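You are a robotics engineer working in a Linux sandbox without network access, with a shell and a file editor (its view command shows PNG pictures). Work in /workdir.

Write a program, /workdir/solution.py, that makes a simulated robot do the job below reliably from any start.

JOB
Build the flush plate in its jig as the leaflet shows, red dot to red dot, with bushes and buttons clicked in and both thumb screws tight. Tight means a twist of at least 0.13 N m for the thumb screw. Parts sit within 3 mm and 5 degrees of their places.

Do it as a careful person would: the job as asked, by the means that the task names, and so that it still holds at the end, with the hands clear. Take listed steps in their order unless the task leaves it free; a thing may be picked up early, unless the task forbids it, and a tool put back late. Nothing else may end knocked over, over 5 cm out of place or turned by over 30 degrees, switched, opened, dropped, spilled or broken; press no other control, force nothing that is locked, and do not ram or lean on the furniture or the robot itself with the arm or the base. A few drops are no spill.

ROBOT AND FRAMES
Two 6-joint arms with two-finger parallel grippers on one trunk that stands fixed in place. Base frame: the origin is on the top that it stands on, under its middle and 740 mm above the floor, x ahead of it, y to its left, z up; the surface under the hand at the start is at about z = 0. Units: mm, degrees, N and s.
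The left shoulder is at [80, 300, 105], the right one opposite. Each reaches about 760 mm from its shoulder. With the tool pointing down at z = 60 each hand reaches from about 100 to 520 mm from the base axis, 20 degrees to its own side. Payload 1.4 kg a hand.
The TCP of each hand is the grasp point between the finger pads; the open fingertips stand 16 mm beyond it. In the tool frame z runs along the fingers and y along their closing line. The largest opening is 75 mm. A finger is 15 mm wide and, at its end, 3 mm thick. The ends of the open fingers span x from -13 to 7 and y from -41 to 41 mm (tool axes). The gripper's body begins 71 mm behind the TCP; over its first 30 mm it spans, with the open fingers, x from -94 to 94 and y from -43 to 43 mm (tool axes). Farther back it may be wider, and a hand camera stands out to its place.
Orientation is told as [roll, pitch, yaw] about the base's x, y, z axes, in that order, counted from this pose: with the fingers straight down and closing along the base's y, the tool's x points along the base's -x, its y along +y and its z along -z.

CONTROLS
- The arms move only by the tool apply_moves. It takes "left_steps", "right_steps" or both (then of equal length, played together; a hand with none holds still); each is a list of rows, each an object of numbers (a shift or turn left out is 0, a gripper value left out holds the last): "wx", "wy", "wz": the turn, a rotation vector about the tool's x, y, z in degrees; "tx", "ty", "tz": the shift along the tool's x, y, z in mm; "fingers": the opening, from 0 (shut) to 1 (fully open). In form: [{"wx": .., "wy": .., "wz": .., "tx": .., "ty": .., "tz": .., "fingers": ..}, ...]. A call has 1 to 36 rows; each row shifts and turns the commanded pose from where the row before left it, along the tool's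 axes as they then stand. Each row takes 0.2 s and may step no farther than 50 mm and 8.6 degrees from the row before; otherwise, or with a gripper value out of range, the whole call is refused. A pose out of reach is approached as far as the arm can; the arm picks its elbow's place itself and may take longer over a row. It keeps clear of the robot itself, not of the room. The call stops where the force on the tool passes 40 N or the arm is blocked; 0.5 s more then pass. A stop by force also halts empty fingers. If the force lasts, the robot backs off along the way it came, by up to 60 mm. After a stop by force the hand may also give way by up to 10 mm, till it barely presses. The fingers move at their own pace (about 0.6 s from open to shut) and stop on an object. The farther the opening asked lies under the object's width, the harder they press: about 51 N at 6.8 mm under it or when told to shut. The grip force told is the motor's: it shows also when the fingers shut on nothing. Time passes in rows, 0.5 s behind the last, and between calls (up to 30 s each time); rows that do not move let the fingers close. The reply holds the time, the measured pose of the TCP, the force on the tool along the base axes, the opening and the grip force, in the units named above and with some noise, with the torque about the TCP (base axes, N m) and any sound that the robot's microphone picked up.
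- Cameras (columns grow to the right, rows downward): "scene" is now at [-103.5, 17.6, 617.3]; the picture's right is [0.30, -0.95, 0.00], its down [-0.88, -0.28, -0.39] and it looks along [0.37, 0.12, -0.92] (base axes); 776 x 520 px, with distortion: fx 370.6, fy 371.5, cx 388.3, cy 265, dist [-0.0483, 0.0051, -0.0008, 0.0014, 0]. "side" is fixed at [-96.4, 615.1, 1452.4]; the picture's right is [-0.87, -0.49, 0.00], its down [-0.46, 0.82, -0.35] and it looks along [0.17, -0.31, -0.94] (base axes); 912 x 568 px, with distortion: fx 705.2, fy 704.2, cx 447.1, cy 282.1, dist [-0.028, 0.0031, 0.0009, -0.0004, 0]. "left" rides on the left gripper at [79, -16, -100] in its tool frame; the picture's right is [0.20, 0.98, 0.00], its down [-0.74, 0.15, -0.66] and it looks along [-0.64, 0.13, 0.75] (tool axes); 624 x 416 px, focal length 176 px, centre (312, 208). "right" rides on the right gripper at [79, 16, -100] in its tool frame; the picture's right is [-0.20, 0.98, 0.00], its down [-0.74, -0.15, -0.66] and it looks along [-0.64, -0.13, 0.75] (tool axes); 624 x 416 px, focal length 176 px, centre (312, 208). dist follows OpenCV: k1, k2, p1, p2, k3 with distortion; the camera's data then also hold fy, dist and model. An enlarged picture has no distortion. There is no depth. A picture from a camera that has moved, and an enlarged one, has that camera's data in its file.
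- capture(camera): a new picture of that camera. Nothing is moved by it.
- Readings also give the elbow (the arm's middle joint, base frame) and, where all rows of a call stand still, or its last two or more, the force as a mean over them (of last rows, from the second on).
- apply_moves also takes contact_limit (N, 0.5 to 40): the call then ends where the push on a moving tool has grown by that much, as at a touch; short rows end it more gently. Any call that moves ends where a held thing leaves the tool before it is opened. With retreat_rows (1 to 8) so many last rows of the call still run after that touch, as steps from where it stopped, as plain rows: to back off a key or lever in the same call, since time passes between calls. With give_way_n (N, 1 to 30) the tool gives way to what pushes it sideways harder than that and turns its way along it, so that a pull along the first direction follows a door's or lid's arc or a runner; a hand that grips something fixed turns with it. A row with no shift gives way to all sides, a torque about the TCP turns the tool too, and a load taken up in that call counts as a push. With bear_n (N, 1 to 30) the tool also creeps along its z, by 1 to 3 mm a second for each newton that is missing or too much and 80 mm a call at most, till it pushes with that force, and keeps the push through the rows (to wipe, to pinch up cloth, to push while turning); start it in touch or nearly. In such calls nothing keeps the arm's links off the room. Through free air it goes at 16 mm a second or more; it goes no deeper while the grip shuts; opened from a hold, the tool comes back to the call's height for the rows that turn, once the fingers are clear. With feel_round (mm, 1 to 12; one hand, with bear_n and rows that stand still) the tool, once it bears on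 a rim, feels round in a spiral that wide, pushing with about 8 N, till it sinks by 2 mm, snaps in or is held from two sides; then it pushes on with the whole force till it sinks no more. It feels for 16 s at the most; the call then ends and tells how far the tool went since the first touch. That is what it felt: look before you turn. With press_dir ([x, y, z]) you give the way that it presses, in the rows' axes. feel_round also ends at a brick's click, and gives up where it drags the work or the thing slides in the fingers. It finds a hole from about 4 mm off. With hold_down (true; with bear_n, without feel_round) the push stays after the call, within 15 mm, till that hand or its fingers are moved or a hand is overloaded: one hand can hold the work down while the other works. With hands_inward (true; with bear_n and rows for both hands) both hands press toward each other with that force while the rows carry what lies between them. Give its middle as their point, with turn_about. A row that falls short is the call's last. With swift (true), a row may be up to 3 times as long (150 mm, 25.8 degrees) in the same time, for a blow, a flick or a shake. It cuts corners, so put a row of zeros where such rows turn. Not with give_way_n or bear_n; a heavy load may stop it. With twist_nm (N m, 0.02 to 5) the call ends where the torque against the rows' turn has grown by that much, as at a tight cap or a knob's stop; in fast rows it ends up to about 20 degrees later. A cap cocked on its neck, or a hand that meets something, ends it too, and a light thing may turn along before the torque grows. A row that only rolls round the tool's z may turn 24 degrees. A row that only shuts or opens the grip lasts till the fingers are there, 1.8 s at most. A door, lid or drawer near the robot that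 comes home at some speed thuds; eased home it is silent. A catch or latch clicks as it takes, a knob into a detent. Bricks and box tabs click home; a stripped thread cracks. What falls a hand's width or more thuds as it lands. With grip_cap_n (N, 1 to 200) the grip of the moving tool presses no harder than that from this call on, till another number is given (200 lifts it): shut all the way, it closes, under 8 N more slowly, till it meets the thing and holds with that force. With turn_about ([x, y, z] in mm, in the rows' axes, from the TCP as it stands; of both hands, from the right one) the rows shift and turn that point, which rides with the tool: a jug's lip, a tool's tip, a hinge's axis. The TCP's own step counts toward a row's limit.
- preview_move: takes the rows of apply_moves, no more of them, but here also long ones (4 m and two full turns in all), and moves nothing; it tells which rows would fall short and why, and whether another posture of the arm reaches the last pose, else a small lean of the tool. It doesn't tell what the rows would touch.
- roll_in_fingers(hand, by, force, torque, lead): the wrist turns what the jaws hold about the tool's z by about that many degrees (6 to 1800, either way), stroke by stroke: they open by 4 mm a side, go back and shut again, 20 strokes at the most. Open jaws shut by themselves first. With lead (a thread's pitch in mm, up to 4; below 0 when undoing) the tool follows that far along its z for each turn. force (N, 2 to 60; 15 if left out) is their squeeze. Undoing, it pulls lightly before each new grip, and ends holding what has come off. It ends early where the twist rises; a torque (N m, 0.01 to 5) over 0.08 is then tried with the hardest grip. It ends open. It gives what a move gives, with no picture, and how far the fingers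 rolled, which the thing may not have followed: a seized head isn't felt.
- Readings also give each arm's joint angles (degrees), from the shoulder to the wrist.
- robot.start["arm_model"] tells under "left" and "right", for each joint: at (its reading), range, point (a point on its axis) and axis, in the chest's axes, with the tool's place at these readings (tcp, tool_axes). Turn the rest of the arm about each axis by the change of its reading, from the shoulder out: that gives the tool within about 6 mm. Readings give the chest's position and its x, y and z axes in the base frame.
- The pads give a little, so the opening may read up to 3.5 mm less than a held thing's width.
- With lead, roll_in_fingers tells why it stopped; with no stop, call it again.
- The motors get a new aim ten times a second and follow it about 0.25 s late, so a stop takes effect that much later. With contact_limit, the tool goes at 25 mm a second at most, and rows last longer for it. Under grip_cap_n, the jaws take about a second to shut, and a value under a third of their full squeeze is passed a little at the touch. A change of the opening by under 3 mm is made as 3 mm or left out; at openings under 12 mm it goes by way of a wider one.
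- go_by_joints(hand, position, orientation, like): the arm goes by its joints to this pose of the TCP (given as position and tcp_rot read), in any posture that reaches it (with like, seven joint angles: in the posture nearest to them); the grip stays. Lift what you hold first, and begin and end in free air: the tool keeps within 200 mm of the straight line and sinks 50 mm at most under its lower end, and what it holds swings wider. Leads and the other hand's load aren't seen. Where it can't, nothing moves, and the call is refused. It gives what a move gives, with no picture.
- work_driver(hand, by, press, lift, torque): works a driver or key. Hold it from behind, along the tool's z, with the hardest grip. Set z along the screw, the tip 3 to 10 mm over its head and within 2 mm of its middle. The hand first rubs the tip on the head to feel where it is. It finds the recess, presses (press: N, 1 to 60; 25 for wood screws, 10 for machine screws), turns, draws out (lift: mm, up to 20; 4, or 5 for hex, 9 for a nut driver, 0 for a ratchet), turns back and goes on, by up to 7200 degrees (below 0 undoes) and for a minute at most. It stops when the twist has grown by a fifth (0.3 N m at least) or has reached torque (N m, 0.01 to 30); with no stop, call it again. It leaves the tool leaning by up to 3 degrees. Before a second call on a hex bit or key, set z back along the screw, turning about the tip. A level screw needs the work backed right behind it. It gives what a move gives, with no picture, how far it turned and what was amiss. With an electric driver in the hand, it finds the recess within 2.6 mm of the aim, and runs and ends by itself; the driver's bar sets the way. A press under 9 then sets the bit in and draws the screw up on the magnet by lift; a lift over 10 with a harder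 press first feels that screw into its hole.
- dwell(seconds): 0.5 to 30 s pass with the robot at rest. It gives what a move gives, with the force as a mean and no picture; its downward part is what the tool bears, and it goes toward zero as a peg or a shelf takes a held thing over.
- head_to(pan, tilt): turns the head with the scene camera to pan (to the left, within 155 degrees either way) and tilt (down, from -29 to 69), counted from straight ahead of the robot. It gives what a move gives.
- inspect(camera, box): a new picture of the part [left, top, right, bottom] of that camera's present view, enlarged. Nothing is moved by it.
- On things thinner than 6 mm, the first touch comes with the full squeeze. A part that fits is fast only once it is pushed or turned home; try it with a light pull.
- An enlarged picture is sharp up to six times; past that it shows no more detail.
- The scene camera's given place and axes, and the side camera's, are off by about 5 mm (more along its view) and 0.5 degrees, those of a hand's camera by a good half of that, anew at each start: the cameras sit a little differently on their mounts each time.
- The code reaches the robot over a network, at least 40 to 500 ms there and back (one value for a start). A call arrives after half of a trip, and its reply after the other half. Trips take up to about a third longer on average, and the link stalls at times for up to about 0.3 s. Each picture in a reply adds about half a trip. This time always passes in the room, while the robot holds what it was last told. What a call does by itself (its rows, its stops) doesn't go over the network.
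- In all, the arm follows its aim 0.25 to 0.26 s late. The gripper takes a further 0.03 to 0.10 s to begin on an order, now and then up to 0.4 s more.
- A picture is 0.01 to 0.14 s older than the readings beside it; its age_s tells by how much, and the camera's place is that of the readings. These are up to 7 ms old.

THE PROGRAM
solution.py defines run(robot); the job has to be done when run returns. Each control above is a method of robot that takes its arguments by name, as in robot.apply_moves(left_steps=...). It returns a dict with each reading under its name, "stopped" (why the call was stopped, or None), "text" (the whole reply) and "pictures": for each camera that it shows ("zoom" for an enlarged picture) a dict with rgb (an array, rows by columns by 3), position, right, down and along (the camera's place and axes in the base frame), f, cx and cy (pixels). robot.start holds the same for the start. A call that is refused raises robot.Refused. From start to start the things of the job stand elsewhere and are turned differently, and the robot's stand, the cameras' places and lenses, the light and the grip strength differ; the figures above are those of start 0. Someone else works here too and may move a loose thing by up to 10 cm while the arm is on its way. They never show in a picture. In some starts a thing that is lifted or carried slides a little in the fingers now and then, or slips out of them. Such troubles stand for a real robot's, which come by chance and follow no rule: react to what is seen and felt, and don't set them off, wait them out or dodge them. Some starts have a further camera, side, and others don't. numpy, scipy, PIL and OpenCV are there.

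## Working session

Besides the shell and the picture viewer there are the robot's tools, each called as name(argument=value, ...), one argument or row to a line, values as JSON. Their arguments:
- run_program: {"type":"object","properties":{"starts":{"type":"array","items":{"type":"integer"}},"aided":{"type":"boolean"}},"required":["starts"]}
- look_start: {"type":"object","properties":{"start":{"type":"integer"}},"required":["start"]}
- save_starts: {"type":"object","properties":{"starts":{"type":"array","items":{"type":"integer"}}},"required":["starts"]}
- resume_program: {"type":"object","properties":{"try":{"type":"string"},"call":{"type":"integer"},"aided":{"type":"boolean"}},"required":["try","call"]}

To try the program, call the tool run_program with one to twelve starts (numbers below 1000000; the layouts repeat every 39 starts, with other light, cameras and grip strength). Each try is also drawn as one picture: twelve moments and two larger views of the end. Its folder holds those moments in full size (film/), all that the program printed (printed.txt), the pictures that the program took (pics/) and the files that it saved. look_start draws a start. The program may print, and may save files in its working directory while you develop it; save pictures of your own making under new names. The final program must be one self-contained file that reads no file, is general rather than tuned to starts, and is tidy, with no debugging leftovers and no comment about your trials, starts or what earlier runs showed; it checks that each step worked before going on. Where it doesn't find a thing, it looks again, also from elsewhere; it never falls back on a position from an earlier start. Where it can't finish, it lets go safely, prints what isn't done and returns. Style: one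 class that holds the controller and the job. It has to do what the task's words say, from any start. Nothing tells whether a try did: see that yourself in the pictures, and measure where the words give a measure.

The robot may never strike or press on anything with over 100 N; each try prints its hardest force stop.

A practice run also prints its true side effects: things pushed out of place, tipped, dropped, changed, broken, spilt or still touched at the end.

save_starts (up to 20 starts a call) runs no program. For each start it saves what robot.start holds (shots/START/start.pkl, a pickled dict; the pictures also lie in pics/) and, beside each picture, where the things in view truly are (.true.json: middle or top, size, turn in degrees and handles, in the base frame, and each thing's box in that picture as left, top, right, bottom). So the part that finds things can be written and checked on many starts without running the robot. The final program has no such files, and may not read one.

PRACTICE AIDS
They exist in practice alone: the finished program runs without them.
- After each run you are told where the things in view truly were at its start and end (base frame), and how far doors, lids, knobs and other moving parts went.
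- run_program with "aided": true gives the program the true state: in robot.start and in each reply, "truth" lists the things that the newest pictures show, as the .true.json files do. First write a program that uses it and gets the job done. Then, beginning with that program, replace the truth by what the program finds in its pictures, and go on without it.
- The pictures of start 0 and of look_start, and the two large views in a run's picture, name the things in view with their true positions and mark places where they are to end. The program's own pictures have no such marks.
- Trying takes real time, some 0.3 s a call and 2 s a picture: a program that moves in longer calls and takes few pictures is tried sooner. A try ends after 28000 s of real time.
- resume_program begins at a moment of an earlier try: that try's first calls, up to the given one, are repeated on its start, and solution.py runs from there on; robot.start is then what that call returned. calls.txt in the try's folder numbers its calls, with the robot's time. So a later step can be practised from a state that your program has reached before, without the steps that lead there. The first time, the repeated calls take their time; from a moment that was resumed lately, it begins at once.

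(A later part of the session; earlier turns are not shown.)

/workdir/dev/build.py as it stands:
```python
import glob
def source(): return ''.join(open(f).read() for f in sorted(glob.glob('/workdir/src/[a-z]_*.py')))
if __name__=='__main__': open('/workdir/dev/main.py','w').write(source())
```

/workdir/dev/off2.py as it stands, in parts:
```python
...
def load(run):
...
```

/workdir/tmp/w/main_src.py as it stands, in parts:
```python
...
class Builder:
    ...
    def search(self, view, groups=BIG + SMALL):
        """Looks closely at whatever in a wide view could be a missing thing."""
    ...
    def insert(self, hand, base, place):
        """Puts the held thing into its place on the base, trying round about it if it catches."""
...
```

```bash
cd /workdir; sed -n 1,250p src/g_job*
```

```text
    # Handling

    def make_ready(self, hand):
        self.park(OTHER[hand])
        if hand not in self.calibrated:
            self.calibrate(hand)

    def hover(self, hand, T, least, opening=None):
        """Travels to a posture high enough over a tool pose; returns how high that is."""
        self.travel(hand, self.stair(hand, T, 0, self.safe_height(hand, T, least))[-1], opening)
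        return self.height_over(hand, T)

    def lower(self, hand, T, high, low, opening=None, limit=12):
        """Goes straight down over a tool pose; returns whether something stopped it."""
        return self.follow(hand, self.stair(hand, T, high, low), opening, 0.3, contact_limit=limit)

    def sight(self, hand, thing, reach=4.0):
        """Looks closely at a thing; returns whether it is about where it was thought to be."""
        radius = thing.kind.model.radius
        return self.observe(self.look(hand, self.middle(thing), 1.2 * radius + 12), thing, reach)

    def confirm(self, hand, thing):
        """Makes sure of the poses of a thing and its neighbours; what has been moved is looked for around the hand."""
        view, middle = self.take_bearings(hand), self.middle(thing)
        near = [other for other in self.known() if other is not thing and other is not self.jig
                and not (other.built or other.base)
                and norm(carry(other.T, other.kind.model.edges[:, :3]) - middle, axis=1).min() < 45]
        gone = [other for other in near + [thing]
                if (other is thing or self.match(view, other).seen > 0.6) and not self.sight(hand, other, 8)]
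        for other in self.known():
            if any(one is other or one is other.base for one in gone):
                other.T = other.base = None
        if gone:
            self.search(view)
        return not any(other is thing for other in gone) and thing.T is not None

    def take(self, plan):
        """Picks a thing up; returns False if it turns out to lie otherwise than planned."""
        thing, hand, planned = plan.thing, plan.hand, plan.thing.T @ plan.grasp
        thing.tried[hand].append(planned)
        self.make_ready(hand)
        high = self.hover(hand, planned, HOVER, FULL_OPENING)
        if not self.confirm(hand, thing) or np.abs(to_twist(inv(planned) @ thing.T @ plan.grasp)).max() > 15:
            thing.tried[hand].pop()
            return False
        T, openings = thing.T @ plan.grasp, np.minimum(plan.width + np.array([24, 18, 14, 11, 9, 7, 5]), FULL_OPENING)
        self.map_heights(thing)
        if self.rate(hand, T[None], openings[-1], plan.rise, 1.5) == np.inf:
            return False
        self.map_heights()
        opening = next((opening for opening in openings if self.headroom(carry(T, finger_points(opening)), 3) > 0
                        and self.clearance(hand, self.posture(hand, T), self.joints(OTHER[hand]), opening) > 5),
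                       openings[-1])
        low = min(high, 5 - self.headroom(carry(T, finger_points(0)), 3))
        self.grip(hand, opening)
        if not self.reaches(hand, self.stair(hand, T, high, 0)):
            return False
        self.move(hand, self.stair(hand, T, high, low), pace=0.6)
        if not self.sight(hand, thing):
            thing.T = None
            self.withdraw(hand)
            return False
        T = thing.T @ plan.grasp
        self.settle(hand, shift(z=low) @ T, 2.5)
        self.lower(hand, T, low, 0)
        self.settle(hand, T, 2.2)
        self.grip(hand, 0, grip_cap_n=thing.kind.squeeze)
        if not -4.5 < self.opening(hand) - plan.width < 2:
            thing.T = None
            raise RuntimeError(f"the fingers have not got hold of the {thing.name}")
        thing.width, askew = self.opening(hand), to_twist(inv(self.tool(hand)) @ T) * (1, 0, 1, 0, 1, 0)
        self.assume(thing, from_twist(askew) @ inv(plan.grasp), IN_HAND, hand)
        T = self.tool(hand)
        self.move(hand, self.stair(hand, T, 0, self.safe_height(hand, T, plan.rise + 10)), pace=0.4)
        self.loosen(thing, SLIDE)
        self.loosen(self.rack, NUDGE)
        if not self.sight(hand, thing):
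            raise RuntimeError(f"the {thing.name} does not sit in the fingers as it should")
        thing.tried, thing.peg = {hand: [] for hand in HANDS}, None
        return True

    def shove(self, plan):
        """Pushes a thing along the table with the finger tips, and looks where it has got to."""
        thing, hand, before = plan.thing, plan.hand, self.middle(plan.thing)
        thing.tried[hand].append(plan.start)
        self.make_ready(hand)
        high = self.hover(hand, plan.start, HOVER, FULL_OPENING)
        if not self.confirm(hand, thing) or norm(self.middle(thing) - before) > 6:
            thing.tried[hand].pop()
            return
        start, push = shift(*(self.middle(thing) - before) * (1, 1, 0)) @ plan.start, (plan.end - plan.start)[:3, 3]
        self.grip(hand, plan.opening, grip_cap_n=15)
        if not self.reaches(hand, self.stair(hand, start, high, 0)):
            return
        self.approach(hand, start, min(high, 30), 1.5)
        self.lower(hand, start, min(high, 30), 0)
        self.settle(hand, start, 2)
        path = [self.stair(hand, shift(*share * push) @ start, 0, 0)[0] for share in np.linspace(0, 1, 12)[1:]]
        self.follow(hand, path, pace=0.2, contact_limit=30)
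        self.move(hand, self.stair(hand, shift(*-5 * push / norm(push)) @ self.tool(hand), 1, 1)[:1], pace=0.2)
        self.withdraw(hand, 70)
        self.grip(hand, FULL_OPENING)
        self.loosen(self.rack, 2 * np.array(NUDGE))
        thing.T = None
        self.search(self.take_bearings(hand))
        if thing.T is None or norm(self.middle(thing) - before) > 8:
            thing.tried = {hand: [] for hand in HANDS}

    def choose_pose(self, hand, goal, entry, early):
        """The spin of the held thing that suits the goal best, how far above it to let go, and the cost."""
        thing = self.held(hand)
        earlies = np.repeat([0, early / 2, early, early + 2.5], len(thing.kind.spins))
        spins = np.tile(thing.kind.spins, (4, 1, 1))
        poses = shift(z=earlies) @ goal @ spins @ inv(thing.T)
        cost = self.rate(hand, poses, self.opening(hand) + 6, entry + 4 - early, 1) + earlies / (early + 1)
        cost += self.effort(hand, poses)
        return spins[cost.argmin()], earlies[cost.argmin()], cost.min()

    def put_down(self, hand, wished=None):
        """Lays the held thing on the table: at the wished place if that can be done, at worst as it is held."""
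        thing, places = self.held(hand), [wished] * (wished is not None)
        self.map_heights()
        as_held = about(Z, np.arange(0, 360, 30)) @ set_down(thing.kind.model, self.where(thing))
        for rests in (rests_of(thing.kind.rests, thing.kind, 30), as_held):
            places += self.resting_places(thing, {hand}, rests)
        for drop, place in places:
            spin, early, cost = self.choose_pose(hand, drop, 4, 3)
            if cost < np.inf:
                break
        else:
            raise RuntimeError(f"there is no place to lay the {thing.name} down")
        T = drop @ spin @ inv(thing.T)
        high = self.hover(hand, T, 25)
        self.take_bearings(hand)
        self.move(hand, self.stair(hand, T, high, 10), pace=0.5)
        self.follow(hand, self.stair(hand, T, 10, early - 0.5), pace=0.2)
        self.release(hand)
        self.assume(thing, place @ spin, resting(thing.kind, 6, 12))
        self.withdraw(hand)

    def aim(self, hand, base, place):
        """Looks at the held thing and its place together; returns the tool's pose that puts it there."""
        thing = self.held(hand)
        view = self.look(hand, (base.T @ place)[:3, 3] + (0, 0, thing.kind.entry), 1.2 * thing.kind.model.radius + 30)
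        if not (self.observe(view, base, 3) and self.observe(view, thing, 3)):
            raise RuntimeError(f"the {thing.name} or its place is not seen")
        return base.T @ place @ inv(thing.T)

    def insert(self, hand, base, place):
        """Puts the held thing into its place on the base, trying round about it if it catches."""
        thing = self.held(hand)
        entry = thing.kind.entry
        self.map_heights()
        spin, early, cost = self.choose_pose(hand, base.T @ place, entry, thing.kind.early)
        if cost == np.inf:
            raise RuntimeError(f"the {thing.name} cannot be put in as it is held")
        place = place @ spin
        high = self.hover(hand, base.T @ place @ inv(thing.T), entry + 22)
        self.loosen(thing, SLIDE)
        self.take_bearings(hand)
        T = self.aim(hand, base, place)
        clear = 3 - self.headroom(carry(T, self.hand_points(hand, self.opening(hand))), 3)
        self.approach(hand, T, np.clip(clear, entry + 6, high), 2.5)
        for offset in PECKS:
            T = self.aim(hand, base, place)
            sight = (T @ self.brackets[hand])[:2, Z]
            T = shift(*np.array([sight, sight[::-1] * (-1, 1)]).T @ offset / norm(sight)) @ T
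            self.approach(hand, T, entry + 2, 1.5)
            if self.sink(hand, T, early):
                return
            self.approach(hand, T, entry + 5, 4)
            self.loosen(thing, SLIDE)
        raise RuntimeError(f"the {thing.name} does not go into its place")

    def height_over(self, hand, T):
        return self.tool(hand)[Z, 3] - T[Z, 3]

    def approach(self, hand, T, height, within, opening=None):
        """Goes straight up or down to a height over a tool pose."""
        self.move(hand, self.stair(hand, T, self.height_over(hand, T), height), opening, 0.5)
        self.settle(hand, shift(z=height) @ T, within)

    def sink(self, hand, T, early):
        """Lowers the held thing, circling lightly where it catches; returns whether it got down."""
        caught, enough = 0, max(early + 2, 4.6)
        while (high := self.height_over(hand, T)) > (enough if caught else early + 1.2) and caught < 2:
            low = max(high - 7, early - 2)
            if caught:
                circle = about(Z, np.arange(0, 720, 45))[:, :2, 0] * np.r_[2, 4:7:12j, 4, 2, 0][:, None]
                self.follow(hand, [self.stair(hand, shift(*xy) @ T, low, low)[0] for xy in circle], pace=0.12)
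            else:
                self.follow(hand, self.stair(hand, T, high, low), pace=0.2)
            caught = caught + 1 if self.height_over(hand, T) > (high + low) / 2 else 0
        return self.height_over(hand, T) < enough

    def bear(self, hand, force):
        """Pushes straight down on what the tool touches; returns why it cannot, if so."""
        aim = [pressing(hand, self.joints(hand), force)]
        return self.follow(hand, aim, pace=20) if force == 0 or self.reaches(hand, aim) else "out of reach"

    def press(self, hand, most):
        """Pushes down ever harder until something clicks, and eases off."""
        for force in range(8, most + 1, 6):
            if self.clicked or self.bear(hand, force):
                break
        self.bear(hand, force / 3)
        self.bear(hand, 0)

    def click(self, step):
        """Presses a part home with the finger tips of the handier arm."""
        thing, (top, opening) = step.thing, CLICKS[step.name]
        tips = np.array([shift(z=top) @ about(Z, heading) @ DOWN @ about(Y, tilt)
                         @ shift(np.interp(tilt, (-5, 5), (-6.3, 5.1)), 0, -FINGER_TIP)
                         for heading, tilt in product(range(0, 360, 15), range(-40, 41, 5))])
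        self.map_heights()
        costs = np.array([self.rate(hand, shift(z=2) @ thing.T @ tips, opening, 10, 1)
                          + self.effort(hand, thing.T @ tips) + self.strain(hand, thing.T @ tips) for hand in HANDS])
        if costs.min() == np.inf:
            raise RuntimeError(f"no finger reaches the {thing.name}")
        hand, tip = HANDS[costs.min(1).argmin()], tips[costs.min(0).argmin()]
        self.make_ready(hand)
        self.hover(hand, thing.T @ tip, 40, FULL_OPENING)
        self.check(hand, step)
        self.clicked = False
        for most in (26, 32):
            if not self.clicked:
                self.approach(hand, thing.T @ tip, 6, 1.5, opening)
                self.follow(hand, self.stair(hand, thing.T @ tip, 6, -2), pace=0.2)
                self.press(hand, most)
        self.withdraw(hand)
        self.grip(hand, FULL_OPENING)
        self.check(hand, step)
        if not self.clicked:
            print(f"The {thing.name} sits in its place and has been pressed hard, but no click was heard.")
        step.fast = True

    def stroke_for(self, hand, tips):
        """The longest clockwise sweep of postures about a vertical axis, with the finger tips at its origin."""
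        poses = tips @ about(Z, np.arange(360, 0, -5)) @ DOWN @ shift(z=-FINGER_TIP)
        joints = self.posture(hand, poses)
        order = np.argsort(-np.nan_to_num(joints[:, 5]))
        free = (self.spare(hand, joints) > 3) & (self.clearance(hand, joints, self.rest[OTHER[hand]]) > 8)
        runs = np.split(order, np.flatnonzero(~free[order]))
        return max((joints[run[free[run]]] for run in runs), key=len)

    def tighten(self, step):
        """Runs a screw down stroke by stroke, the last ones with the hardest grip, until the twist stops the hand."""
        screw, tips = step.thing, shift(*step.place[:2, 3], PLATE_TOP + 4)
        hand = max(HANDS, key=lambda hand: len(self.stroke_for(hand, self.plate.T @ tips))
                   - norm(self.middle(screw) - BASE[hand]) / 50)
```

```bash
cd /workdir; sed -n 251,470p src/g_job*; cat dev/hooks.py
```

```text
        self.make_ready(hand)
        stops = 0
        for count in range(40):
            stroke = self.stroke_for(hand, self.plate.T @ tips)
            if len(stroke) < 6:
                raise RuntimeError("no hand can turn the screw")
            T = self.frames(hand, stroke[0])[6]
            if count == 0:
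                self.hover(hand, T, 45, FULL_OPENING)
                self.take_bearings(hand)
                self.approach(hand, T, 18, 2, 32)
            else:
                self.move(hand, stroke[np.abs(stroke[:, 5] - self.joints(hand)[5]).argmin()::-1])
            self.observe(self.look(hand, self.middle(screw), 60), self.plate)
            self.loosen(screw, (0, 0, 1, 0, 0, 0))
            if not self.sight(hand, screw):
                self.withdraw(hand)
                self.check(hand, step)
            left = (inv(self.plate.T) @ screw.T)[Z, 3] - PLATE_TOP
            if stops == 2 and left < 2:
                step.fast = True
                return self.withdraw(hand)
            self.approach(hand, T, 0, 1.2)
            self.grip(hand, 0, grip_cap_n=15 if left > 3 and count < 8 else 200)
            if abs(self.opening(hand) - 21) > 2:
                raise RuntimeError("the fingers have not got hold of the screw")
            stopped = self.follow(hand, stroke, twist_nm=TWIST)
            stops = min(stops + 1, 2) if stopped else 0
            self.grip(hand, 32)
        raise RuntimeError("the screw does not get tight")

    def release(self, hand, gap=4):
        thing = self.held(hand)
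        T = self.where(thing)
        self.bear(hand, 0)
        self.grip(hand, self.opening(hand) + 2 + 2 * gap)
        self.assume(thing, T, (1, 1, 1, 2, 2, 2))

    # The job

    def lost(self):
        return [thing for thing in self.things if thing.T is None]

    def survey(self):
        """Finds the table and the things on it, with the arms first as they stand and then out of the way."""
        self.scan(BIG)
        self.rest = {hand: self.folded(hand, PARKING[0]) for hand in HANDS}
        for turn in range(9):
            if self.lost() or turn == 0:
                self.look_further(turn)
        self.find("jig")
        self.surveyed = True

    def look_further(self, turn):
        """Searches with the head while the arms point one way or another, and with the hands' cameras."""
        self.leniency = 0.06 * (turn > 4)
        if turn % 9 < len(PARKING):
            for hand in HANDS:
                self.travel(hand, self.folded(hand, PARKING[turn % 9]))
            for groups in (BIG, SMALL):
                if any(map(self.missing, sum(groups, ()))):
                    self.scan(groups)
        else:
            self.explore(turn % 2)
        self.leniency = 0.0

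    def fetch(self, name, goal):
        """Gets a thing of that name into a hand with a grasp that suits the goal, by way of the table if need be."""
        for _ in range(12):
            for leeway in (0, 1):
                plan = min((self.plan(thing, goal, leeway) for thing in self.find(name)), key=lambda plan: plan.cost)
                if plan.cost < np.inf:
                    break
            stuck = plan.cost == np.inf or sum(map(len, plan.thing.tried.values())) % 4 == 3
            if stuck and (push := self.plan_shove(plan.thing)).cost < np.inf:
                self.shove(push)
            elif plan.cost == np.inf:
                plan.thing.T = None
                raise RuntimeError(f"no grasp takes the {name} to its place")
            elif self.take(plan):
                if plan.stop is None:
                    return plan.hand
                self.put_down(plan.hand, plan.stop)
        raise RuntimeError(f"the {name} cannot be got hold of")

    def find(self, name):
        """The loose things of that name; they are searched for if none is known."""
        for turn in range(20):
            found = [thing for thing in self.known() if thing.name == name and not thing.built]
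            if found:
                return found
            self.look_further(turn)
        raise RuntimeError(f"no {name} is found")

    def sits(self, hand, step):
        """Whether a close look shows a step's part in its place; None if it does not show the part at all."""
        thing = step.thing
        reach = 7 if step.name == "screw" else 0
        for doubt in (1.5, 5):
            self.assume(thing, step.place, (doubt, doubt, doubt + reach / 2, *[2 * doubt] * 3), base=step.base)
            if self.sight(hand, thing, 4 + reach / 2):
                off = inv(step.base.T @ step.place) @ thing.T
                beside = off[:3, 3] - (0, 0, np.clip(off[Z, 3], -reach, 0))
                ray = (inv(thing.T) @ self.tool(hand) @ self.brackets[hand])[:3, 3]
                unseen = ray * np.clip(beside @ ray / (ray @ ray), -DEPTH_DOUBT, DEPTH_DOUBT)
                return norm(beside - unseen) < 2.7 and off[Z, Z] > np.cos(np.radians(7))
        return None

    def check(self, hand, step):
        """Takes a part as built if it sits in its place, as seen from where the hand is or from elsewhere."""
        thing, seen = step.thing, None
        for roll in (None, 60, -60):
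            if roll is not None:
                self.travel(hand, self.viewpoint(hand, (step.base.T @ step.place)[:3, 3], roll), FULL_OPENING)
            self.take_bearings(hand)
            thing.built = True
            sits = self.sits(hand, step)
            if sits:
                return
            seen = seen if sits is None else thing.T
        step.thing, step.fast, thing.built, thing.T = None, False, False, None
        if seen is not None:
            self.assume(thing, seen, (2, 2, 2, 4, 4, 4))
        raise RuntimeError(f"the {thing.name} does not sit in its place")

    def fit(self, step):
        """Fetches a part and puts it in its place."""
        hand = self.fetch(step.name, step.base.T @ step.place)
        thing, self.clicked = self.held(hand), False
        self.insert(hand, step.base, step.place)
        if step.name == "bush":
            self.press(hand, 26)
        self.release(hand)
        step.thing, step.fast = thing, self.clicked if step.name in CLICKS else step.name != "screw"
        self.reviewed = False
        if step.base is not self.jig:
            self.loosen(step.base, PLAY)
        self.withdraw(hand)
        self.check(hand, step)

    def review(self):
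        """Looks again at the loose inner parts before they are covered."""
        hand = nearer_hand(self.middle(self.frame))
        self.make_ready(hand)
        self.travel(hand, self.viewpoint(hand, self.middle(self.frame), 0), FULL_OPENING)
        for step in self.stages[3] + self.stages[4]:
            self.check(hand, step)
        self.reviewed = True

    def recover(self):
        """Frees the hands after a setback, and looks round them for what has been lost."""
        for hand in HANDS:
            thing = self.held(hand)
            if thing:
                self.grip(hand, 0)
                if self.opening(hand) < max(thing.width - 5, 1.5):
                    thing.T = thing.hand = thing = None
            if not thing and self.reply[hand + "_grip_force"] > 3:
                self.grip(hand, self.opening(hand) + 12)
            if thing or np.abs(self.joints(hand) - self.rest[hand]).max() > 8:
                self.bear(hand, 0)
                self.withdraw(hand, 20)
                if thing:
                    self.sight(hand, thing)
                    self.put_down(hand)
                self.grip(hand, FULL_OPENING)
                self.search(self.take_bearings(hand))

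    def undone(self):
        """What is still to be done, in the leaflet's order: a description, a method and its arguments."""
        jobs = [] if self.surveyed else [("find the things", self.survey)]
        for stage in self.stages:
            empty = [step for step in stage if step.thing is None]
            if stage[0].name in ("plate", "large button") and len(empty) == len(stage) and not self.reviewed:
                jobs.append(("look over the inner parts", self.review))
            jobs += [(f"put in a {step.name}", self.fit, step) for step in empty]
            jobs += [(f"click in a {step.name}", self.click, step) for step in stage
                     if step.name in CLICKS and not step.fast]
            jobs += [("tighten a screw", self.tighten, step) for step in stage
                     if step.name == "screw" and not step.fast]
        return jobs

    def work(self):
        """Works through the leaflet, and gives up where the same job keeps failing."""
        setbacks, shaken = [], False
        while (jobs := self.undone()) and setbacks.count(jobs[0][0]) < 10:
            task, method, *arguments = jobs[0]
            try:
                if shaken:
                    self.recover()
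                shaken = False
                method(*arguments)
            except (RuntimeError, self.robot.Refused) as trouble:
                self.note(task, trouble)
                setbacks.append(task)
                shaken = True
        self.finish()

    @staticmethod
    def note(task, trouble):
        print(f"Setback while trying to {task}: {trouble}")

    def finish(self):
        """Lets go, brings the hands clear and tells how far the job has got."""
        for action, *arguments in [(self.recover,)] * any(map(self.held, HANDS)) + [(self.park, h) for h in HANDS]:
            try:
                action(*arguments)
            except (RuntimeError, self.robot.Refused) as trouble:
                self.note("clear the hands", trouble)
        jobs = [job[0] for job in self.undone()]
        print("Not done: " + ", ".join(jobs) if jobs else "The flush plate is built.")


def run(robot):
    Builder(robot).work()
import sys, os, pickle, time, traceback, functools, json
sys.path.insert(0,'/workdir/dev')
import build, types
M=types.ModuleType('main'); sys.modules['main']=M
SRC=build.source().replace('                if merit > kind.merit','                NOTE(merit,name,score,T[2,2])\n                if merit > kind.merit'); M.NOTE=lambda *a:N['merits'].append(a); open('main_src.py','w').write(SRC); exec(compile(SRC,os.path.abspath('main_src.py'),'exec'),M.__dict__)
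from main import *
STEPS=[s for g in LEAFLET for s in g]
cv2.setNumThreads(1)
np.set_printoptions(precision=1,suppress=True,linewidth=200)
LOG=open('log.txt','w'); REC=open('rec.pkl','wb'); N=dict(calls=0,pic=0); CUR=[None]
def log(*a):
    b=CUR[0]; print(f"[{N['calls']:4d} {b.reply['clock'] if b else 0:6.1f}]",*a,file=LOG,flush=True)
class Spy:
    def __init__(s,robot): s._r=robot; s.start=robot.start; s.Refused=robot.Refused
    def __getattr__(s,k):
        f=getattr(s._r,k)
        def g(**kw):
            if N['calls']>N.get('limit',1400): raise KeyError('too many calls')
            N['calls']+=1; r=f(**kw)
            if 'truth' in r: N['truth']=r['truth']
            pickle.dump((k,kw,{a:({c:{x:y for x,y in p.items() if x!='rgb'} for c,p in v.items()} if a=='pictures' else v) for a,v in r.items() if a not in('text','arm_model')}),REC); REC.flush()
            if k=='preview_move':
                if 'every row' not in r['text']: log('  PREVIEW',r['text'][:120])
            elif k not in('capture','inspect','head_to'):
                h=kw.get('hand') or('left' if 'left_steps' in kw else 'right')
                extra={a:b for a,b in r.items() if a not in s.start and a not in('truth',) and 'joints allow' not in a and 'mean force' not in a}
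                opts={a:b for a,b in kw.items() if not a.endswith('_steps') and a not in('hand','press_dir')}
                rows=kw.get(h+'_steps',[])
                log(' ',k[:5],h[0],len(rows),opts or '',f"f={rows[0]['fingers']*75:.0f}" if rows and 'fingers' in rows[0] else '','->',np.array(r[h+'_position']),'F',np.array(r[h+'_force']),'w',r[h+'_grip_width'],r[h+'_grip_force'],r['stopped'] or '',extra or '')
            return r
        return g
_view_of=M.view_of
def view_of2(pic,cam,cast):
    v=_view_of(pic,cam,cast); N['pic']+=1; v.n=N['calls']; v.im=pic['rgb'][:,:,::-1].copy(); return v
M.view_of=view_of2
def overlay(view,model,T,colour,blk=()):
    for u in project(view,carry(T,visible_edges(view,model,T,blk)[:,:3])): cv2.circle(view.im,tuple(np.round(u*16).astype(int)),14,colour,-1,cv2.LINE_AA,4)
    os.makedirs('o',exist_ok=True); cv2.imwrite(f'o/{view.n:04d}.jpg',view.im,[1,92])
def short(T): 
    return f"{T[:3,3]} tilt {np.degrees(np.arccos(np.clip(T[2,2],-1,1))):.1f} yaw {np.degrees(np.arctan2(T[1,0],T[0,0])) if abs(T[2,2])>.7 else np.degrees(np.arctan2(T[1,2],T[0,2])):.1f}"
def wrap(name):
    def deco(post):
        f=getattr(Builder,name)
        @functools.wraps(f)
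        def g(self,*a,**k): return post(f,self,*a,**k)
        setattr(Builder,name,g)
    return deco
@wrap('__init__')
def _(f,self,robot): CUR[0]=None; f(self,robot); CUR[0]=self
@wrap('match')
def _(f,self,view,thing,*a,**k):
    if not hasattr(thing,'hand'): thing.hand=None
    r=f(self,view,thing,*a,**k); N['fit']=r; N.setdefault('fits',[]).append(r); r.eye=view.eye.copy(); return r
@wrap('observe')
def _(f,self,view,thing,*a,**k):
    N['fits']=[]; r=f(self,view,thing,*a,**k); fit=N['fits'][0]
    if len(N['fits'])>1 and (N['fit'].support>fit.support+.08 or fit.x@fit.x>40): log('SLID',thing.name,f'{fit.support:.2f} chi {fit.x@fit.x:.0f} -> {N["fit"].support:.2f}'); fit=N['fit']
    view.eye=fit.eye
    overlay(view,thing.kind.model,fit.T,(255,255,0) if r else (0,0,255),self.blockers(view,thing,fit.T)); view.eye=self.eye(view)
    log('see',view.camera[0],thing.name,'held' if thing.hand else '','OK' if r else 'NO',f'sup {fit.support:.2f} seen {fit.seen:.2f} chi {fit.x@fit.x:.1f} d',fit.x@fit.basis,short(self.where(thing)))
    return r
@wrap('recognise')
def _(f,self,view,hint,names):
    N['merits']=[]; r=f(self,view,hint,names); log('recognise',view.n,hint[:2],names[0],'->',r[0],short(r[1]) if r[0] else '',' '.join(f'{n}:{m:.2f}({a:.2f},{z:.0f})' for m,n,a,z in sorted(N['merits'])[::-1][:3])); os.makedirs('o',exist_ok=True); cv2.imwrite(f'o/{view.n:04d}.jpg',view.im,[1,92]); return r
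@wrap('take')
def _(f,self,p):
    thing=p.thing; T=thing.T@p.grasp
    log('PLAN',thing.name,short(thing.T),p.hand,f'cost {p.cost:.1f} rise {p.rise:.0f} w {p.width} q',self.posture(p.hand,T).round(),'tilt',round(np.degrees(np.arccos(-T[2,2]))),'via '+short(p.stop[1]) if p.stop is not None else ''); return f(self,p)
@wrap('shove')
def _(f,self,p):
    thing=p.thing; log('SHOVE',thing.name,short(thing.T),p.hand,f'cost {p.cost:.1f} q',self.posture(p.hand,p.start).round(),'tilt',round(np.degrees(np.arccos(-p.start[2,2]))),p.start[:3,3],'->',p.end[:3,3]); f(self,p); log('SHOVED',short(thing.T) if thing.T is not None else None)
def dump(b,name):
    d={k:v for k,v in b.__dict__.items() if k not in('robot','heights','reply','things','jig','rack','frame','plate','lenses','stages')}
    d['stages']=[[(st.thing.block if st.thing else None,st.fast) for st in g] for g in b.stages]
    d['things']=[{k:(v.block if k=='base' and v else v) for k,v in t.__dict__.items() if k!='kind'} for t in b.things]
    d['lenses']={c:SimpleNamespace(**{k:x for k,x in v.__dict__.items() if k not in('tone','classes','im')}) for c,v in b.lenses.items()}
    d['reply']={k:v for k,v in b.reply.items() if k not in('pictures','arm_model')}
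    import gzip; pickle.dump(d,gzip.open(name,'wb',1))
def restore(b,name):
    import gzip; d=pickle.load(gzip.open(name))
    for t,e in zip(b.things,d.pop('things')):
        t.__dict__.update(e)
        if t.base is not None: t.base=b.things[t.base if isinstance(t.base,int) else t.base.block]
    for g,e in zip(b.stages,d.pop('stages',[])):
        for st,(k,f) in zip(g,e): st.thing,st.fast=None if k is None else b.things[k],f
    if 'root' not in d:
        P=d.pop('P'); blocks=d.pop('blocks'); b.root=dict(ROOT)
        for k,u in blocks.items():
            for l,v in blocks.items(): b.P[b.blocks[k],b.blocks[l]]=P[u,v]
        for h in HANDS: r=b.blocks['root',h]; b.P[r]=0; b.P[:,r]=0; b.P[r,r]=np.eye(6)*1e-6
    b.__dict__.update(d)
def maps(b,name):
    b.map_heights(); h=b.heights[1][::5,::5]
    im=np.dstack([b.not_green*90+(b.room<1)*80,b.green*110+b.table*40,np.clip(h*5.,0,255)+(h>0)*60]).clip(0,255).astype(np.uint8)
    cv2.imwrite(name,im.transpose(1,0,2)[::-1,::-1])
def blank(start=0):
    st=pickle.load(open(f'/workdir/shots/{start}/start.pkl','rb'))
    return Builder(SimpleNamespace(start=st))
def load_pic(f):
    d=json.load(open(f[:-4]+'.json')); d['rgb']=cv2.imread(f)[:,:,::-1].copy(); return d
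def resumed(robot,pkl):
    """Builder restored from a dump; the resumed robot.start supplies the readings."""
    st=pickle.load(open('/workdir/shots/0/start.pkl','rb'))
    spy=Spy(robot); real=spy.start; spy.start=st; b=Builder(spy); spy.start=real
    restore(b,'/workdir/runs/'+pkl)
    if 'left_position' in real: b.reply=real
    N['calls']=b.__dict__.get('ncalls',0)
    return b
_dump=dump
def dump(b,name): b.ncalls=N['calls']; _dump(b,name); log('DUMP',name)
def rel(b,thing,base,place):
    T=inv(base.T@place)@b.where(thing); return f"{T[:3,3]} tilt {np.degrees(np.arccos(min(1,T[2,2]))):.1f} yaw {np.degrees(np.arctan2(T[1,0],T[0,0])):.1f}"
def guard(f):
    def run(robot):
        try: f(robot)
        except Exception as e: print(repr(e)[:100]); log('CRASH',traceback.format_exc()[-700:]); dump(CUR[0],'crash.pkl')
        print('cpu',round(time.process_time()),'calls',N['calls'])
    return run
@wrap('sink')
def _(f,self,hand,T,early):
    a=self.tool(hand)[:3,3]-T[:3,3]; r=f(self,hand,T,early); log('SINK',self.held(hand).name,r,'from',a,'to',self.tool(hand)[:3,3]-T[:3,3],'early',early); return r
@wrap('aim')
def _(f,self,hand,base,place):
    r=f(self,hand,base,place); t=self.held(hand)
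    if 'truth' in N and base is not self.jig:
        L=N['truth'] if isinstance(N['truth'],list) else N['truth']['things']
        for u in L: N[u['name']]=np.array(u['centre'])
        u=min(L,key=lambda u:norm(u['centre']-self.middle(t))+100*(t.name.split()[-1] not in u['name']))
        e=self.middle(t)-self.middle(base)-(u['centre']-N['back frame' if base is self.frame else 'face plate'])
        ray=self.middle(t)-(self.tool(hand)@self.brackets[hand])[:3,3]; ray/=norm(ray)
        log('TRUTH',t.name,hand[0],'est-true',e,f'deep {e@ray:.1f} side {norm(e-ray*(e@ray)):.1f}','tilt',u['tilt'],short(self.where(t)).split('tilt')[1][:5])
    return r
def note(task,trouble):
    log('SETBACK',task,':',trouble); N['setbacks']=N.get('setbacks',0)+1
    if N['setbacks']>N.get('most',6): raise KeyError('too many setbacks')
Builder.note=staticmethod(note)
def job(name):
    @wrap(name)
    def _(f,self,*a):
        log('STEP',name,a[0].name if a else ''); f(self,*a)
        log('DONE',name,*((a[0].name,a[0].fast,rel(self,a[0].thing,a[0].base,a[0].place)) if a else ('lost',[t.name for t in self.lost()])))
        dump(self,f"c{N['calls']}.pkl")
for name in('survey','fit','click','tighten','review'): job(name)
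@wrap('sits')
def _(f,self,hand,step):
    r=f(self,hand,step)
    if not r: log('SITS',step.name,r,rel(self,step.thing,step.base,step.place))
    return r
def full(robot):
    b=Builder(Spy(robot)); b.work()
@wrap('follow')
def _(f,self,hand,waypoints,*a,**k):
    q0=self.joints(hand); l0=self.lead[hand].copy(); r=f(self,hand,waypoints,*a,**k)
    pickle.dump(('follow',dict(hand=hand,q0=q0,l0=l0,goal=waypoints[-1],q1=self.joints(hand),l1=self.lead[hand].copy(),n=N['calls'],prev=waypoints[-2] if len(waypoints)>1 else q0),{}),REC); return r
NAMES={'back frame':'frame','face plate':'plate','blue push rod':'blue rod','green push rod':'green rod','guide bush':'bush','thumb screw':'screw'}
def survey_only(robot):
    b=Builder(Spy(robot)); b.survey(); dump(b,'survey.pkl'); print('lost',[t.name for t in b.lost()])
```

```bash
cd /workdir/runs; ls -d 042*; grep -n "STEP tighten" 042_start178/log.txt; awk '/STEP tighten/{p=1} p' 042_start178/log.txt | grep -E "STEP|DONE|twist|see . screw" | cut -c1-230 | head -90
```

```text
042_start158
042_start164
042_start165
042_start172
042_start175
042_start178
042_start180
042_start182
042_start185
042_start189
042_start192
042_start193
1170:[ 796 1039.8] STEP tighten screw
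1272:[ 892 1297.2] STEP tighten screw
[ 796 1039.8] STEP tighten screw
[ 802 1052.4] see l screw  OK sup 0.72 seen 0.97 chi 3.5 d [ 0.5 -1.1 -0.6  0.5 -0.1 -0.3] [488.5 281.3  54.3] tilt 0.5 yaw -137.9
[ 805 1055.6]   apply l 33 {'twist_nm': 0.16}  -> [490.8 279.6  68. ] F [ 5.  -1.7  1.7] w 21.1 15.1  
[ 809 1075.9] see l screw  OK sup 0.76 seen 0.86 chi 3.2 d [-0.3 -0.5 -1.4  0.4  0.1 -0.2] [488.7 281.5  54.1] tilt 0.7 yaw -138.2
[ 812 1078.7]   apply l 33 {'twist_nm': 0.16}  -> [490.1 277.7  67.9] F [ 2.7 -0.2  0.6] w 21.1 15.3  
[ 816 1100.6] see l screw  OK sup 0.76 seen 0.95 chi 3.7 d [-0.3  0.7 -1.5  0.3  0.1 -0.2] [489.  281.3  52.9] tilt 0.9 yaw -138.4
[ 820 1104.4]   apply l 33 {'twist_nm': 0.16}  -> [490.6 278.9  67.9] F [ 3.7 -1.3  1.4] w 21.1 14.4  
[ 824 1126.2] see l screw  OK sup 0.75 seen 0.95 chi 2.1 d [ 0.6  0.4 -0.3  0.2  0.  -0.3] [489.  280.9  52. ] tilt 1.0 yaw -138.7
[ 827 1129.1]   apply l 33 {'twist_nm': 0.16}  -> [490.1 279.9  67.6] F [ 2.9 -1.6  0.7] w 20.8 15.6  
[ 831 1150.4] see l screw  OK sup 0.75 seen 0.95 chi 1.3 d [ 0.5  0.4 -0.7  0.1 -0.1 -0.2] [488.9 280.6  51.2] tilt 1.1 yaw -138.9
[ 834 1153.2]   apply l 33 {'twist_nm': 0.16}  -> [490.  281.5  67.5] F [ 2.1 -0.6  0.2] w 20.8 16.0  
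[ 838 1175.6] see l screw  OK sup 0.75 seen 0.95 chi 0.5 d [ 0.3  0.1 -0.7  0.  -0.  -0.1] [488.9 280.5  50.6] tilt 1.1 yaw -138.9
[ 842 1178.8]   apply l 33 {'twist_nm': 0.16}  -> [487.8 283.4  67.1] F [5.7 0.5 2. ] w 20.1 60.0 stopped in row 7 (left hand): the torque grew by the amount asked; the commanded pose is now the measured one {'stopped in row 7 (le
[ 846 1185.0] see l screw  OK sup 0.71 seen 0.95 chi 0.5 d [ 0.4  0.3  0.   0.  -0.  -0.1] [488.9 280.4  50.4] tilt 1.1 yaw -139.0
[ 849 1187.4]   apply l 33 {'twist_nm': 0.16}  -> [489.4 279.9  67.9] F [ 3.4 -0.6  0.8] w 20.5 60.3  
[ 853 1209.3] see l screw  OK sup 0.71 seen 0.95 chi 0.8 d [ 0.2  0.3 -0.9  0.  -0.1 -0.2] [488.9 280.4  49.9] tilt 1.1 yaw -139.2
[ 856 1211.7]   apply l 33 {'twist_nm': 0.16}  -> [490.6 279.4  67.4] F [ 1.9 -0.7  1.5] w 20.5 59.8  
[ 860 1232.4] see l screw  OK sup 0.72 seen 0.95 chi 0.4 d [ 0.1  0.2 -0.7  0.  -0.  -0. ] [488.9 280.3  49.2] tilt 1.1 yaw -139.2
[ 864 1235.6]   apply l 33 {'twist_nm': 0.16}  -> [489.  280.3  66. ] F [-4.9  2.2 -2.1] w 20.5 59.5 stopped in row 29 (left hand): the torque grew by the amount asked; the commanded pose is now the measured one {'stopped in row 2
[ 868 1252.2] see l screw  OK sup 0.70 seen 0.95 chi 0.3 d [ 0.3  0.2 -0.2  0.  -0.  -0.2] [488.9 280.3  48.8] tilt 1.2 yaw -139.3
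[ 871 1254.6]   apply l 33 {'twist_nm': 0.16}  -> [490.  279.6  67.8] F [ 4.1 -1.2  1.3] w 20.5 60.1  
[ 875 1276.1] see l screw  OK sup 0.67 seen 0.95 chi 0.3 d [ 0.1  0.1 -0.5  0.   0.  -0.1] [488.9 280.3  48.2] tilt 1.2 yaw -139.4
[ 879 1279.3]   apply l 33 {'twist_nm': 0.16}  -> [488.5 281.8  67.6] F [ 1.1 -0.2  0.6] w 20.5 59.6 stopped in row 5 (left hand): the torque grew by the amount asked; the commanded pose is now the measured one {'stopped in row 5 
[ 883 1284.1] see l screw  OK sup 0.75 seen 0.77 chi 1.1 d [ 0.1 -0.8 -1.7 -0.1  0.  -0.1] [488.8 280.3  48.3] tilt 1.2 yaw -139.5
[ 887 1287.3]   apply l 33 {'twist_nm': 0.16}  -> [488.9 282.   66.3] F [5.3 1.1 1.6] w 20.5 59.4 stopped in row 10 (left hand): the torque grew by the amount asked; the commanded pose is now the measured one {'stopped in row 10 (
[ 891 1295.0] see l screw  OK sup 0.70 seen 0.94 chi 0.7 d [-0.1 -1.2 -1.  -0.1 -0.   0. ] [488.8 280.3  48.6] tilt 1.1 yaw -139.5
[ 892 1297.2] DONE tighten screw True [ 0.3  0.1 -5.4] tilt 0.9 yaw -3.9
[ 892 1297.2] STEP tighten screw
[ 897 1301.4] see l screw  OK sup 0.68 seen 0.97 chi 4.4 d [ 0.3 -0.7 -1.   0.5 -0.3  0.4] [326.1 121.   53.2] tilt 0.3 yaw -136.4
[ 901 1305.8]   apply l 33 {'twist_nm': 0.16}  -> [323.8 108.1  68. ] F [ 0.6 -1.1  1.1] w 21.1 14.7  
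[ 905 1325.7] see l screw  OK sup 0.76 seen 0.95 chi 4.3 d [ 0.5 -0.4 -1.1  0.3  0.  -1.1] [326.1 121.   52.7] tilt 0.4 yaw -137.3
[ 908 1328.7]   apply l 33 {'twist_nm': 0.16}  -> [323.5 107.2  68. ] F [ 1.5 -1.1  0.8] w 20.8 15.5  
[ 912 1348.9] see l screw  OK sup 0.77 seen 0.95 chi 0.6 d [ 0.1 -0.3 -0.9  0.1 -0.1 -0. ] [325.9 120.9  52.1] tilt 0.5 yaw -137.3
[ 915 1351.9]   apply l 33 {'twist_nm': 0.16}  -> [323.4 107.6  67.7] F [ 1.3 -2.5  0.8] w 20.8 15.5  
[ 919 1371.1] see l screw  OK sup 0.74 seen 0.95 chi 1.9 d [ 0.2  0.1 -1.3  0.2 -0.  -0.4] [325.9 120.9  51.4] tilt 0.5 yaw -137.7
[ 922 1374.0]   apply l 33 {'twist_nm': 0.16}  -> [324.6 107.6  68. ] F [ 2.4 -1.5  2. ] w 20.8 15.9  
[ 926 1395.2] see l screw  OK sup 0.75 seen 0.95 chi 0.8 d [ 0.1 -0.  -1.   0.1 -0.  -0. ] [325.9 120.9  50.8] tilt 0.6 yaw -137.7
[ 930 1399.0]   apply l 33 {'twist_nm': 0.16}  -> [324.2 108.1  67.9] F [ 3.5 -2.9  0.3] w 21.1 16.5  
[ 934 1420.2] see l screw  OK sup 0.78 seen 0.95 chi 0.8 d [ 0.2 -0.1 -0.9  0.1 -0.1 -0. ] [325.9 120.9  50.2] tilt 0.6 yaw -137.6
[ 938 1423.5]   apply l 33 {'twist_nm': 0.16}  -> [322.2 112.5  64.2] F [ 0.3  0.1 -0.8] w 20.5 59.9 stopped in row 20 (left hand): the torque grew by the amount asked; the commanded pose is now the measured one {'stopped in row 2
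[ 942 1438.7] see l screw  OK sup 0.73 seen 0.95 chi 0.6 d [ 0.   0.  -0.7  0.1 -0.  -0. ] [325.9 120.9  49.7] tilt 0.6 yaw -137.6
[ 945 1441.0]   apply l 33 {'twist_nm': 0.16}  -> [323.3 111.6  64.5] F [1.  0.5 0.6] w 20.5 59.6 stopped in row 19 (left hand): the torque grew by the amount asked; the commanded pose is now the measured one {'stopped in row 19 (
[ 949 1455.0] see l screw  OK sup 0.77 seen 0.95 chi 0.3 d [ 0.  -0.1 -0.5  0.1 -0.1 -0. ] [325.8 120.9  49.3] tilt 0.7 yaw -137.6
[ 950 1457.1] DONE tighten screw True [ 0.2 -0.6 -4.4] tilt 0.5 yaw -2.2
[ 950 1457.1] STEP review 
[ 970 1471.1] DONE review lost []
[ 970 1471.1] STEP fit large button
[1008 1509.9] DONE fit large button False [ 0.2 -0.6 -0.1] tilt 0.4 yaw 0.2
[1008 1509.9] STEP fit small button
[1062 1570.9] DONE fit small button False [ 0.2 -0.1 -0.1] tilt 0.5 yaw 0.2
[1062 1570.9] STEP click large button
[1079 1585.7] DONE click large button True [ 0.3 -0.3 -0.3] tilt 0.7 yaw 0.1
[1079 1585.7] STEP click small button
[1097 1601.0] DONE click small button True [ 0.2 -0.3 -0.3] tilt 1.8 yaw 0.4
```

```bash
cd /workdir/tmp/w; cat > scr.py <<'EOF'
import sys,glob,re,pickle
import numpy as np
sys.path.insert(0,'/workdir/dev')
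for d in sorted(sum((glob.glob('/workdir/runs/'+p+'_start*') for p in sys.argv[1:]),[])):
    try: L=open(d+'/log.txt').read().splitlines()
    except: continue
    cur=None
    for l in L:
        if 'STEP tighten' in l: cur=[]
        elif cur is not None and 'twist_nm' in l:
            m=re.search(r'stopped in row (\d+)',l); n=int(re.search(r'apply . (\d+)',l).group(1))
            g=float(re.search(r' w [\d.]+ ([\d.]+)',l).group(1))
            cur.append((m.group(1) if m else '-')+('*' if g>30 else '')+('' if 'torque grew' in l or not m else '!'))
        elif cur is not None and ('DONE tighten' in l or 'SETBACK' in l):
            print(d[-12:],n,' '.join(cur),'|',l[14:70]); cur=None
EOF
python3 scr.py 042 040 03[0-9] | cut -c1-170
```

```text
s/038_start3 34 - - - - - -* -* -* 31* 3* | DONE tighten screw True [ 0.6  0.6 -5.8] tilt 0.2 yaw 0.
s/038_start3 33 - - - - - - -* -* -* 4* 3* | DONE tighten screw True [ 1.1  0.5 -5.3] tilt 0.6 yaw -2
s/038_start4 34 - - - - - - -* -* 31* 3* | DONE tighten screw True [ 0.   0.2 -5.5] tilt 0.8 yaw 1.
s/038_start4 34 - - - - - - -* -* 31* 3* | DONE tighten screw True [ 0.2 -0.  -5.3] tilt 0.9 yaw 0.
s/038_start5 34 - - - - - - -* -* 31* 3* | DONE tighten screw True [ 0.2 -0.3 -5.6] tilt 0.8 yaw 0.
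s/038_start5 35 - - - - - - -* -* 26* 3* | DONE tighten screw True [ 0.3  0.2 -5.7] tilt 0.7 yaw 1.
040_start118 34 - - - - -* -* -* -* 30* 3* | DONE tighten screw True [-0.5 -0.1 -6.3] tilt 1.0 yaw 2.
040_start118 33 - - - - - -* -* -* -* 4* 3* | DONE tighten screw True [-0.6  0.2 -6.3] tilt 0.9 yaw -1
040_start120 34 - - - - -* -* -* -* 32* 3* | DONE tighten screw True [-0.8  0.3 -6.9] tilt 0.7 yaw 1.
040_start120 33 - - - - - -* -* 33* -* 5* 3* | DONE tighten screw True [-0.9  0.2 -6.2] tilt 0.8 yaw -1
040_start123 33 - - - - - - -* -* -* -* 4* 3* | DONE tighten screw True [-0.4  0.5 -6.6] tilt 0.4 yaw 0.
040_start123 33 - - - - - -* -* -* -* 14* 3* | DONE tighten screw True [-0.1  0.1 -6.1] tilt 0.9 yaw 0.
040_start132 34 - - - - -* -* -* -* 30* 3* | DONE tighten screw True [-0.6  0.4 -6.7] tilt 0.5 yaw -1
040_start132 33 - - - - - -* -* -* -* 4* 3* | DONE tighten screw True [-0.7  0.5 -6.2] tilt 0.8 yaw 4.
040_start143 33 - - - - -* -* -* -* -* 6* 3* | DONE tighten screw True [-0.9  0.2 -6.8] tilt 0.5 yaw -2
040_start143 33 - - - - - -* -* -* -* 5* 3* | DONE tighten screw True [-0.8  0.1 -6.2] tilt 1.0 yaw -4
042_start164 34 - - - - - -* -* -* 31* 3* | DONE tighten screw True [-0.5  0.3 -6.2] tilt 0.5 yaw -0
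042_start164 33 - - - - - - -* -* -* 5* 3* | DONE tighten screw True [-0.6 -0.2 -6. ] tilt 0.8 yaw -0
042_start165 12 - - - - - - - - -* -* -* -* -* -* -* -* -* -* -* -* -* -* -* -* -* -* -* -* -* -* -* 7* 3* | DONE tighten screw True [ 0.1  0.6 -6.5] tilt 0.9 yaw -0
042_start165 33 - - - - - - -* -* -* 5* 3* | DONE tighten screw True [ 0.6  0.8 -6. ] tilt 0.9 yaw 2.
042_start172 34 - - - - - - -* -* 31* 3* | DONE tighten screw True [-0.5 -0.4 -6.9] tilt 0.9 yaw -3
042_start172 34 - - - - - - -* 11* -* 23* 3* | DONE tighten screw True [-0.3 -0.7 -5.9] tilt 1.2 yaw 0.
042_start175 34 - - - - - - -* -* 31* 3* | DONE tighten screw True [-0.3 -0.2 -5.4] tilt 1.2 yaw -0
042_start175 33 - - - - - - -* -* -* 6* 3* | DONE tighten screw True [-0.2 -0.  -5.8] tilt 1.0 yaw -0
042_start178 33 - - - - - 7* -* -* 29* -* 5* 10* | DONE tighten screw True [ 0.3  0.1 -5.4] tilt 0.9 yaw -3
042_start178 33 - - - - - 20* 19* | DONE tighten screw True [ 0.2 -0.6 -4.4] tilt 0.5 yaw -2
042_start180 34 - - - - - - -* -* 31* 3* | DONE tighten screw True [ 0.2  0.2 -6.1] tilt 1.2 yaw 1.
042_start180 34 - - - - - - -* -* 31* 3* | DONE tighten screw True [-0.1 -0.5 -5.9] tilt 1.1 yaw 0.
042_start185 34 - - - - - - -* -* 31* 3* | DONE tighten screw True [-0.5  0.7 -5.5] tilt 1.0 yaw -2
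042_start185 34 - - - - - - -* -* 31* 3* | DONE tighten screw True [-0.4 -0.7 -5.7] tilt 1.0 yaw -1
042_start189 33 - - - - - -* -* -* -* 4* 3* | DONE tighten screw True [ 0.4  0.3 -6.2] tilt 0.8 yaw -1
042_start189 34 - - - - - - -* -* 30* 3* | DONE tighten screw True [ 0.6  0.2 -5.7] tilt 0.9 yaw -2
042_start192 35 - - - - -* -* -* -* 25* 3* | DONE tighten screw True [ 0.3  0.3 -6.7] tilt 1.1 yaw 0.
042_start192 34 - - - - - -* -* -* 32* 3* | DONE tighten screw True [ 0.4  0.4 -6.3] tilt 0.8 yaw -2
042_start193 33 - - - - - - -* -* -* 14* 3* | DONE tighten screw True [-0.  -0.4 -5.9] tilt 1.3 yaw -2
042_start193 35 - - - - - -* -* -* 26* 3* | DONE tighten screw True [-0.4  0.3 -6.2] tilt 1.0 yaw -1
```

```bash
cd /workdir/runs; ls 042_start178 | head -50; cat 042_start178/printed.txt | tail -30 | cut -c1-250; grep -n "twist" 042_start178/calls.txt | tail -4 | cut -c1-400
```

```text
c1008.pkl
c102.pkl
c1062.pkl
c1079.pkl
c1097.pkl
c230.pkl
c251.pkl
c269.pkl
c324.pkl
c34.pkl
c376.pkl
c401.pkl
c428.pkl
c456.pkl
c483.pkl
c510.pkl
c536.pkl
c549.pkl
c609.pkl
c65.pkl
c662.pkl
c796.pkl
c892.pkl
c950.pkl
c970.pkl
calls.txt
film
film.png
log.txt
main_src.py
o
pics
printed.txt
rec.pkl
solution.py
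The flush plate is built.
cpu 167 calls 1098
```

```bash
cd /workdir/tmp/w; cat > scr2.py <<'EOF'
import sys,glob,re,pickle
import numpy as np
np.set_printoptions(precision=2,suppress=True,linewidth=200)
def recs(d):
    f=open(d+'/rec.pkl','rb')
    while True:
        try: yield pickle.load(f)
        except Exception: return
for d in sorted(sum((glob.glob('/workdir/runs/'+p+'_start*') for p in sys.argv[1:]),[])):
    out=[];last=None;prev=None
    for k,kw,r in recs(d):
        if k=='apply_moves':
            last=(kw,r,prev); prev=r
        if k=='follow' and last and 'twist_nm' in last[0] and last[1]['stopped']:
            h=kw['hand']
            out.append('%s:%.0f(%.2f)'%(re.search(r'row (\d+)',last[1]['stopped']).group(1),kw['q0'][5]-kw['q1'][5],last[1][h+'_moment'][2]))
    print(d[-12:],' '.join(out))
EOF
python3 scr2.py 042 040
```

```text
040_start118 30:192(-0.09) 3:3(-0.20) 4:16(-0.14) 3:3(-0.14)
040_start119 
040_start120 32:207(-0.08) 3:8(-0.09) 33:224(0.00) 5:23(-0.11) 3:2(-0.10)
040_start123 4:17(-0.10) 3:3(-0.14) 14:91(-0.15) 3:3(-0.16)
040_start126 
040_start132 30:195(-0.07) 3:2(-0.10) 4:16(-0.09) 3:7(-0.10)
040_start136 
040_start139 
040_start141 
040_start143 6:29(-0.14) 3:7(-0.19) 5:23(-0.10) 3:4(-0.18)
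040_start150 
040_start154 
042_start158 
042_start164 31:202(-0.08) 3:2(-0.23) 5:21(-0.06) 3:4(-0.13)
042_start165 7:23(-0.19) 3:2(-0.18) 5:25(-0.17) 3:3(-0.14)
042_start172 31:200(-0.13) 3:8(-0.11) 11:67(-0.08) 23:145(-0.13) 3:3(-0.13)
042_start175 31:199(-0.10) 3:6(-0.13) 6:27(-0.16) 3:2(-0.26)
042_start178 7:34(-0.13) 29:191(-0.12) 5:21(-0.09) 10:59(-0.11) 20:131(-0.07) 19:118(-0.12)
042_start180 31:204(-0.19) 3:4(-0.20) 31:207(-0.17) 3:3(-0.12)
042_start182 
042_start185 31:205(-0.18) 3:2(-0.17) 31:205(-0.17) 3:2(-0.16)
042_start189 4:18(-0.11) 3:5(-0.18) 30:195(-0.05) 3:2(-0.15)
042_start192 25:154(-0.08) 3:5(-0.19) 32:206(-0.19) 3:2(-0.19)
042_start193 14:87(-0.12) 3:2(-0.15) 26:165(-0.07) 3:8(-0.09)
```

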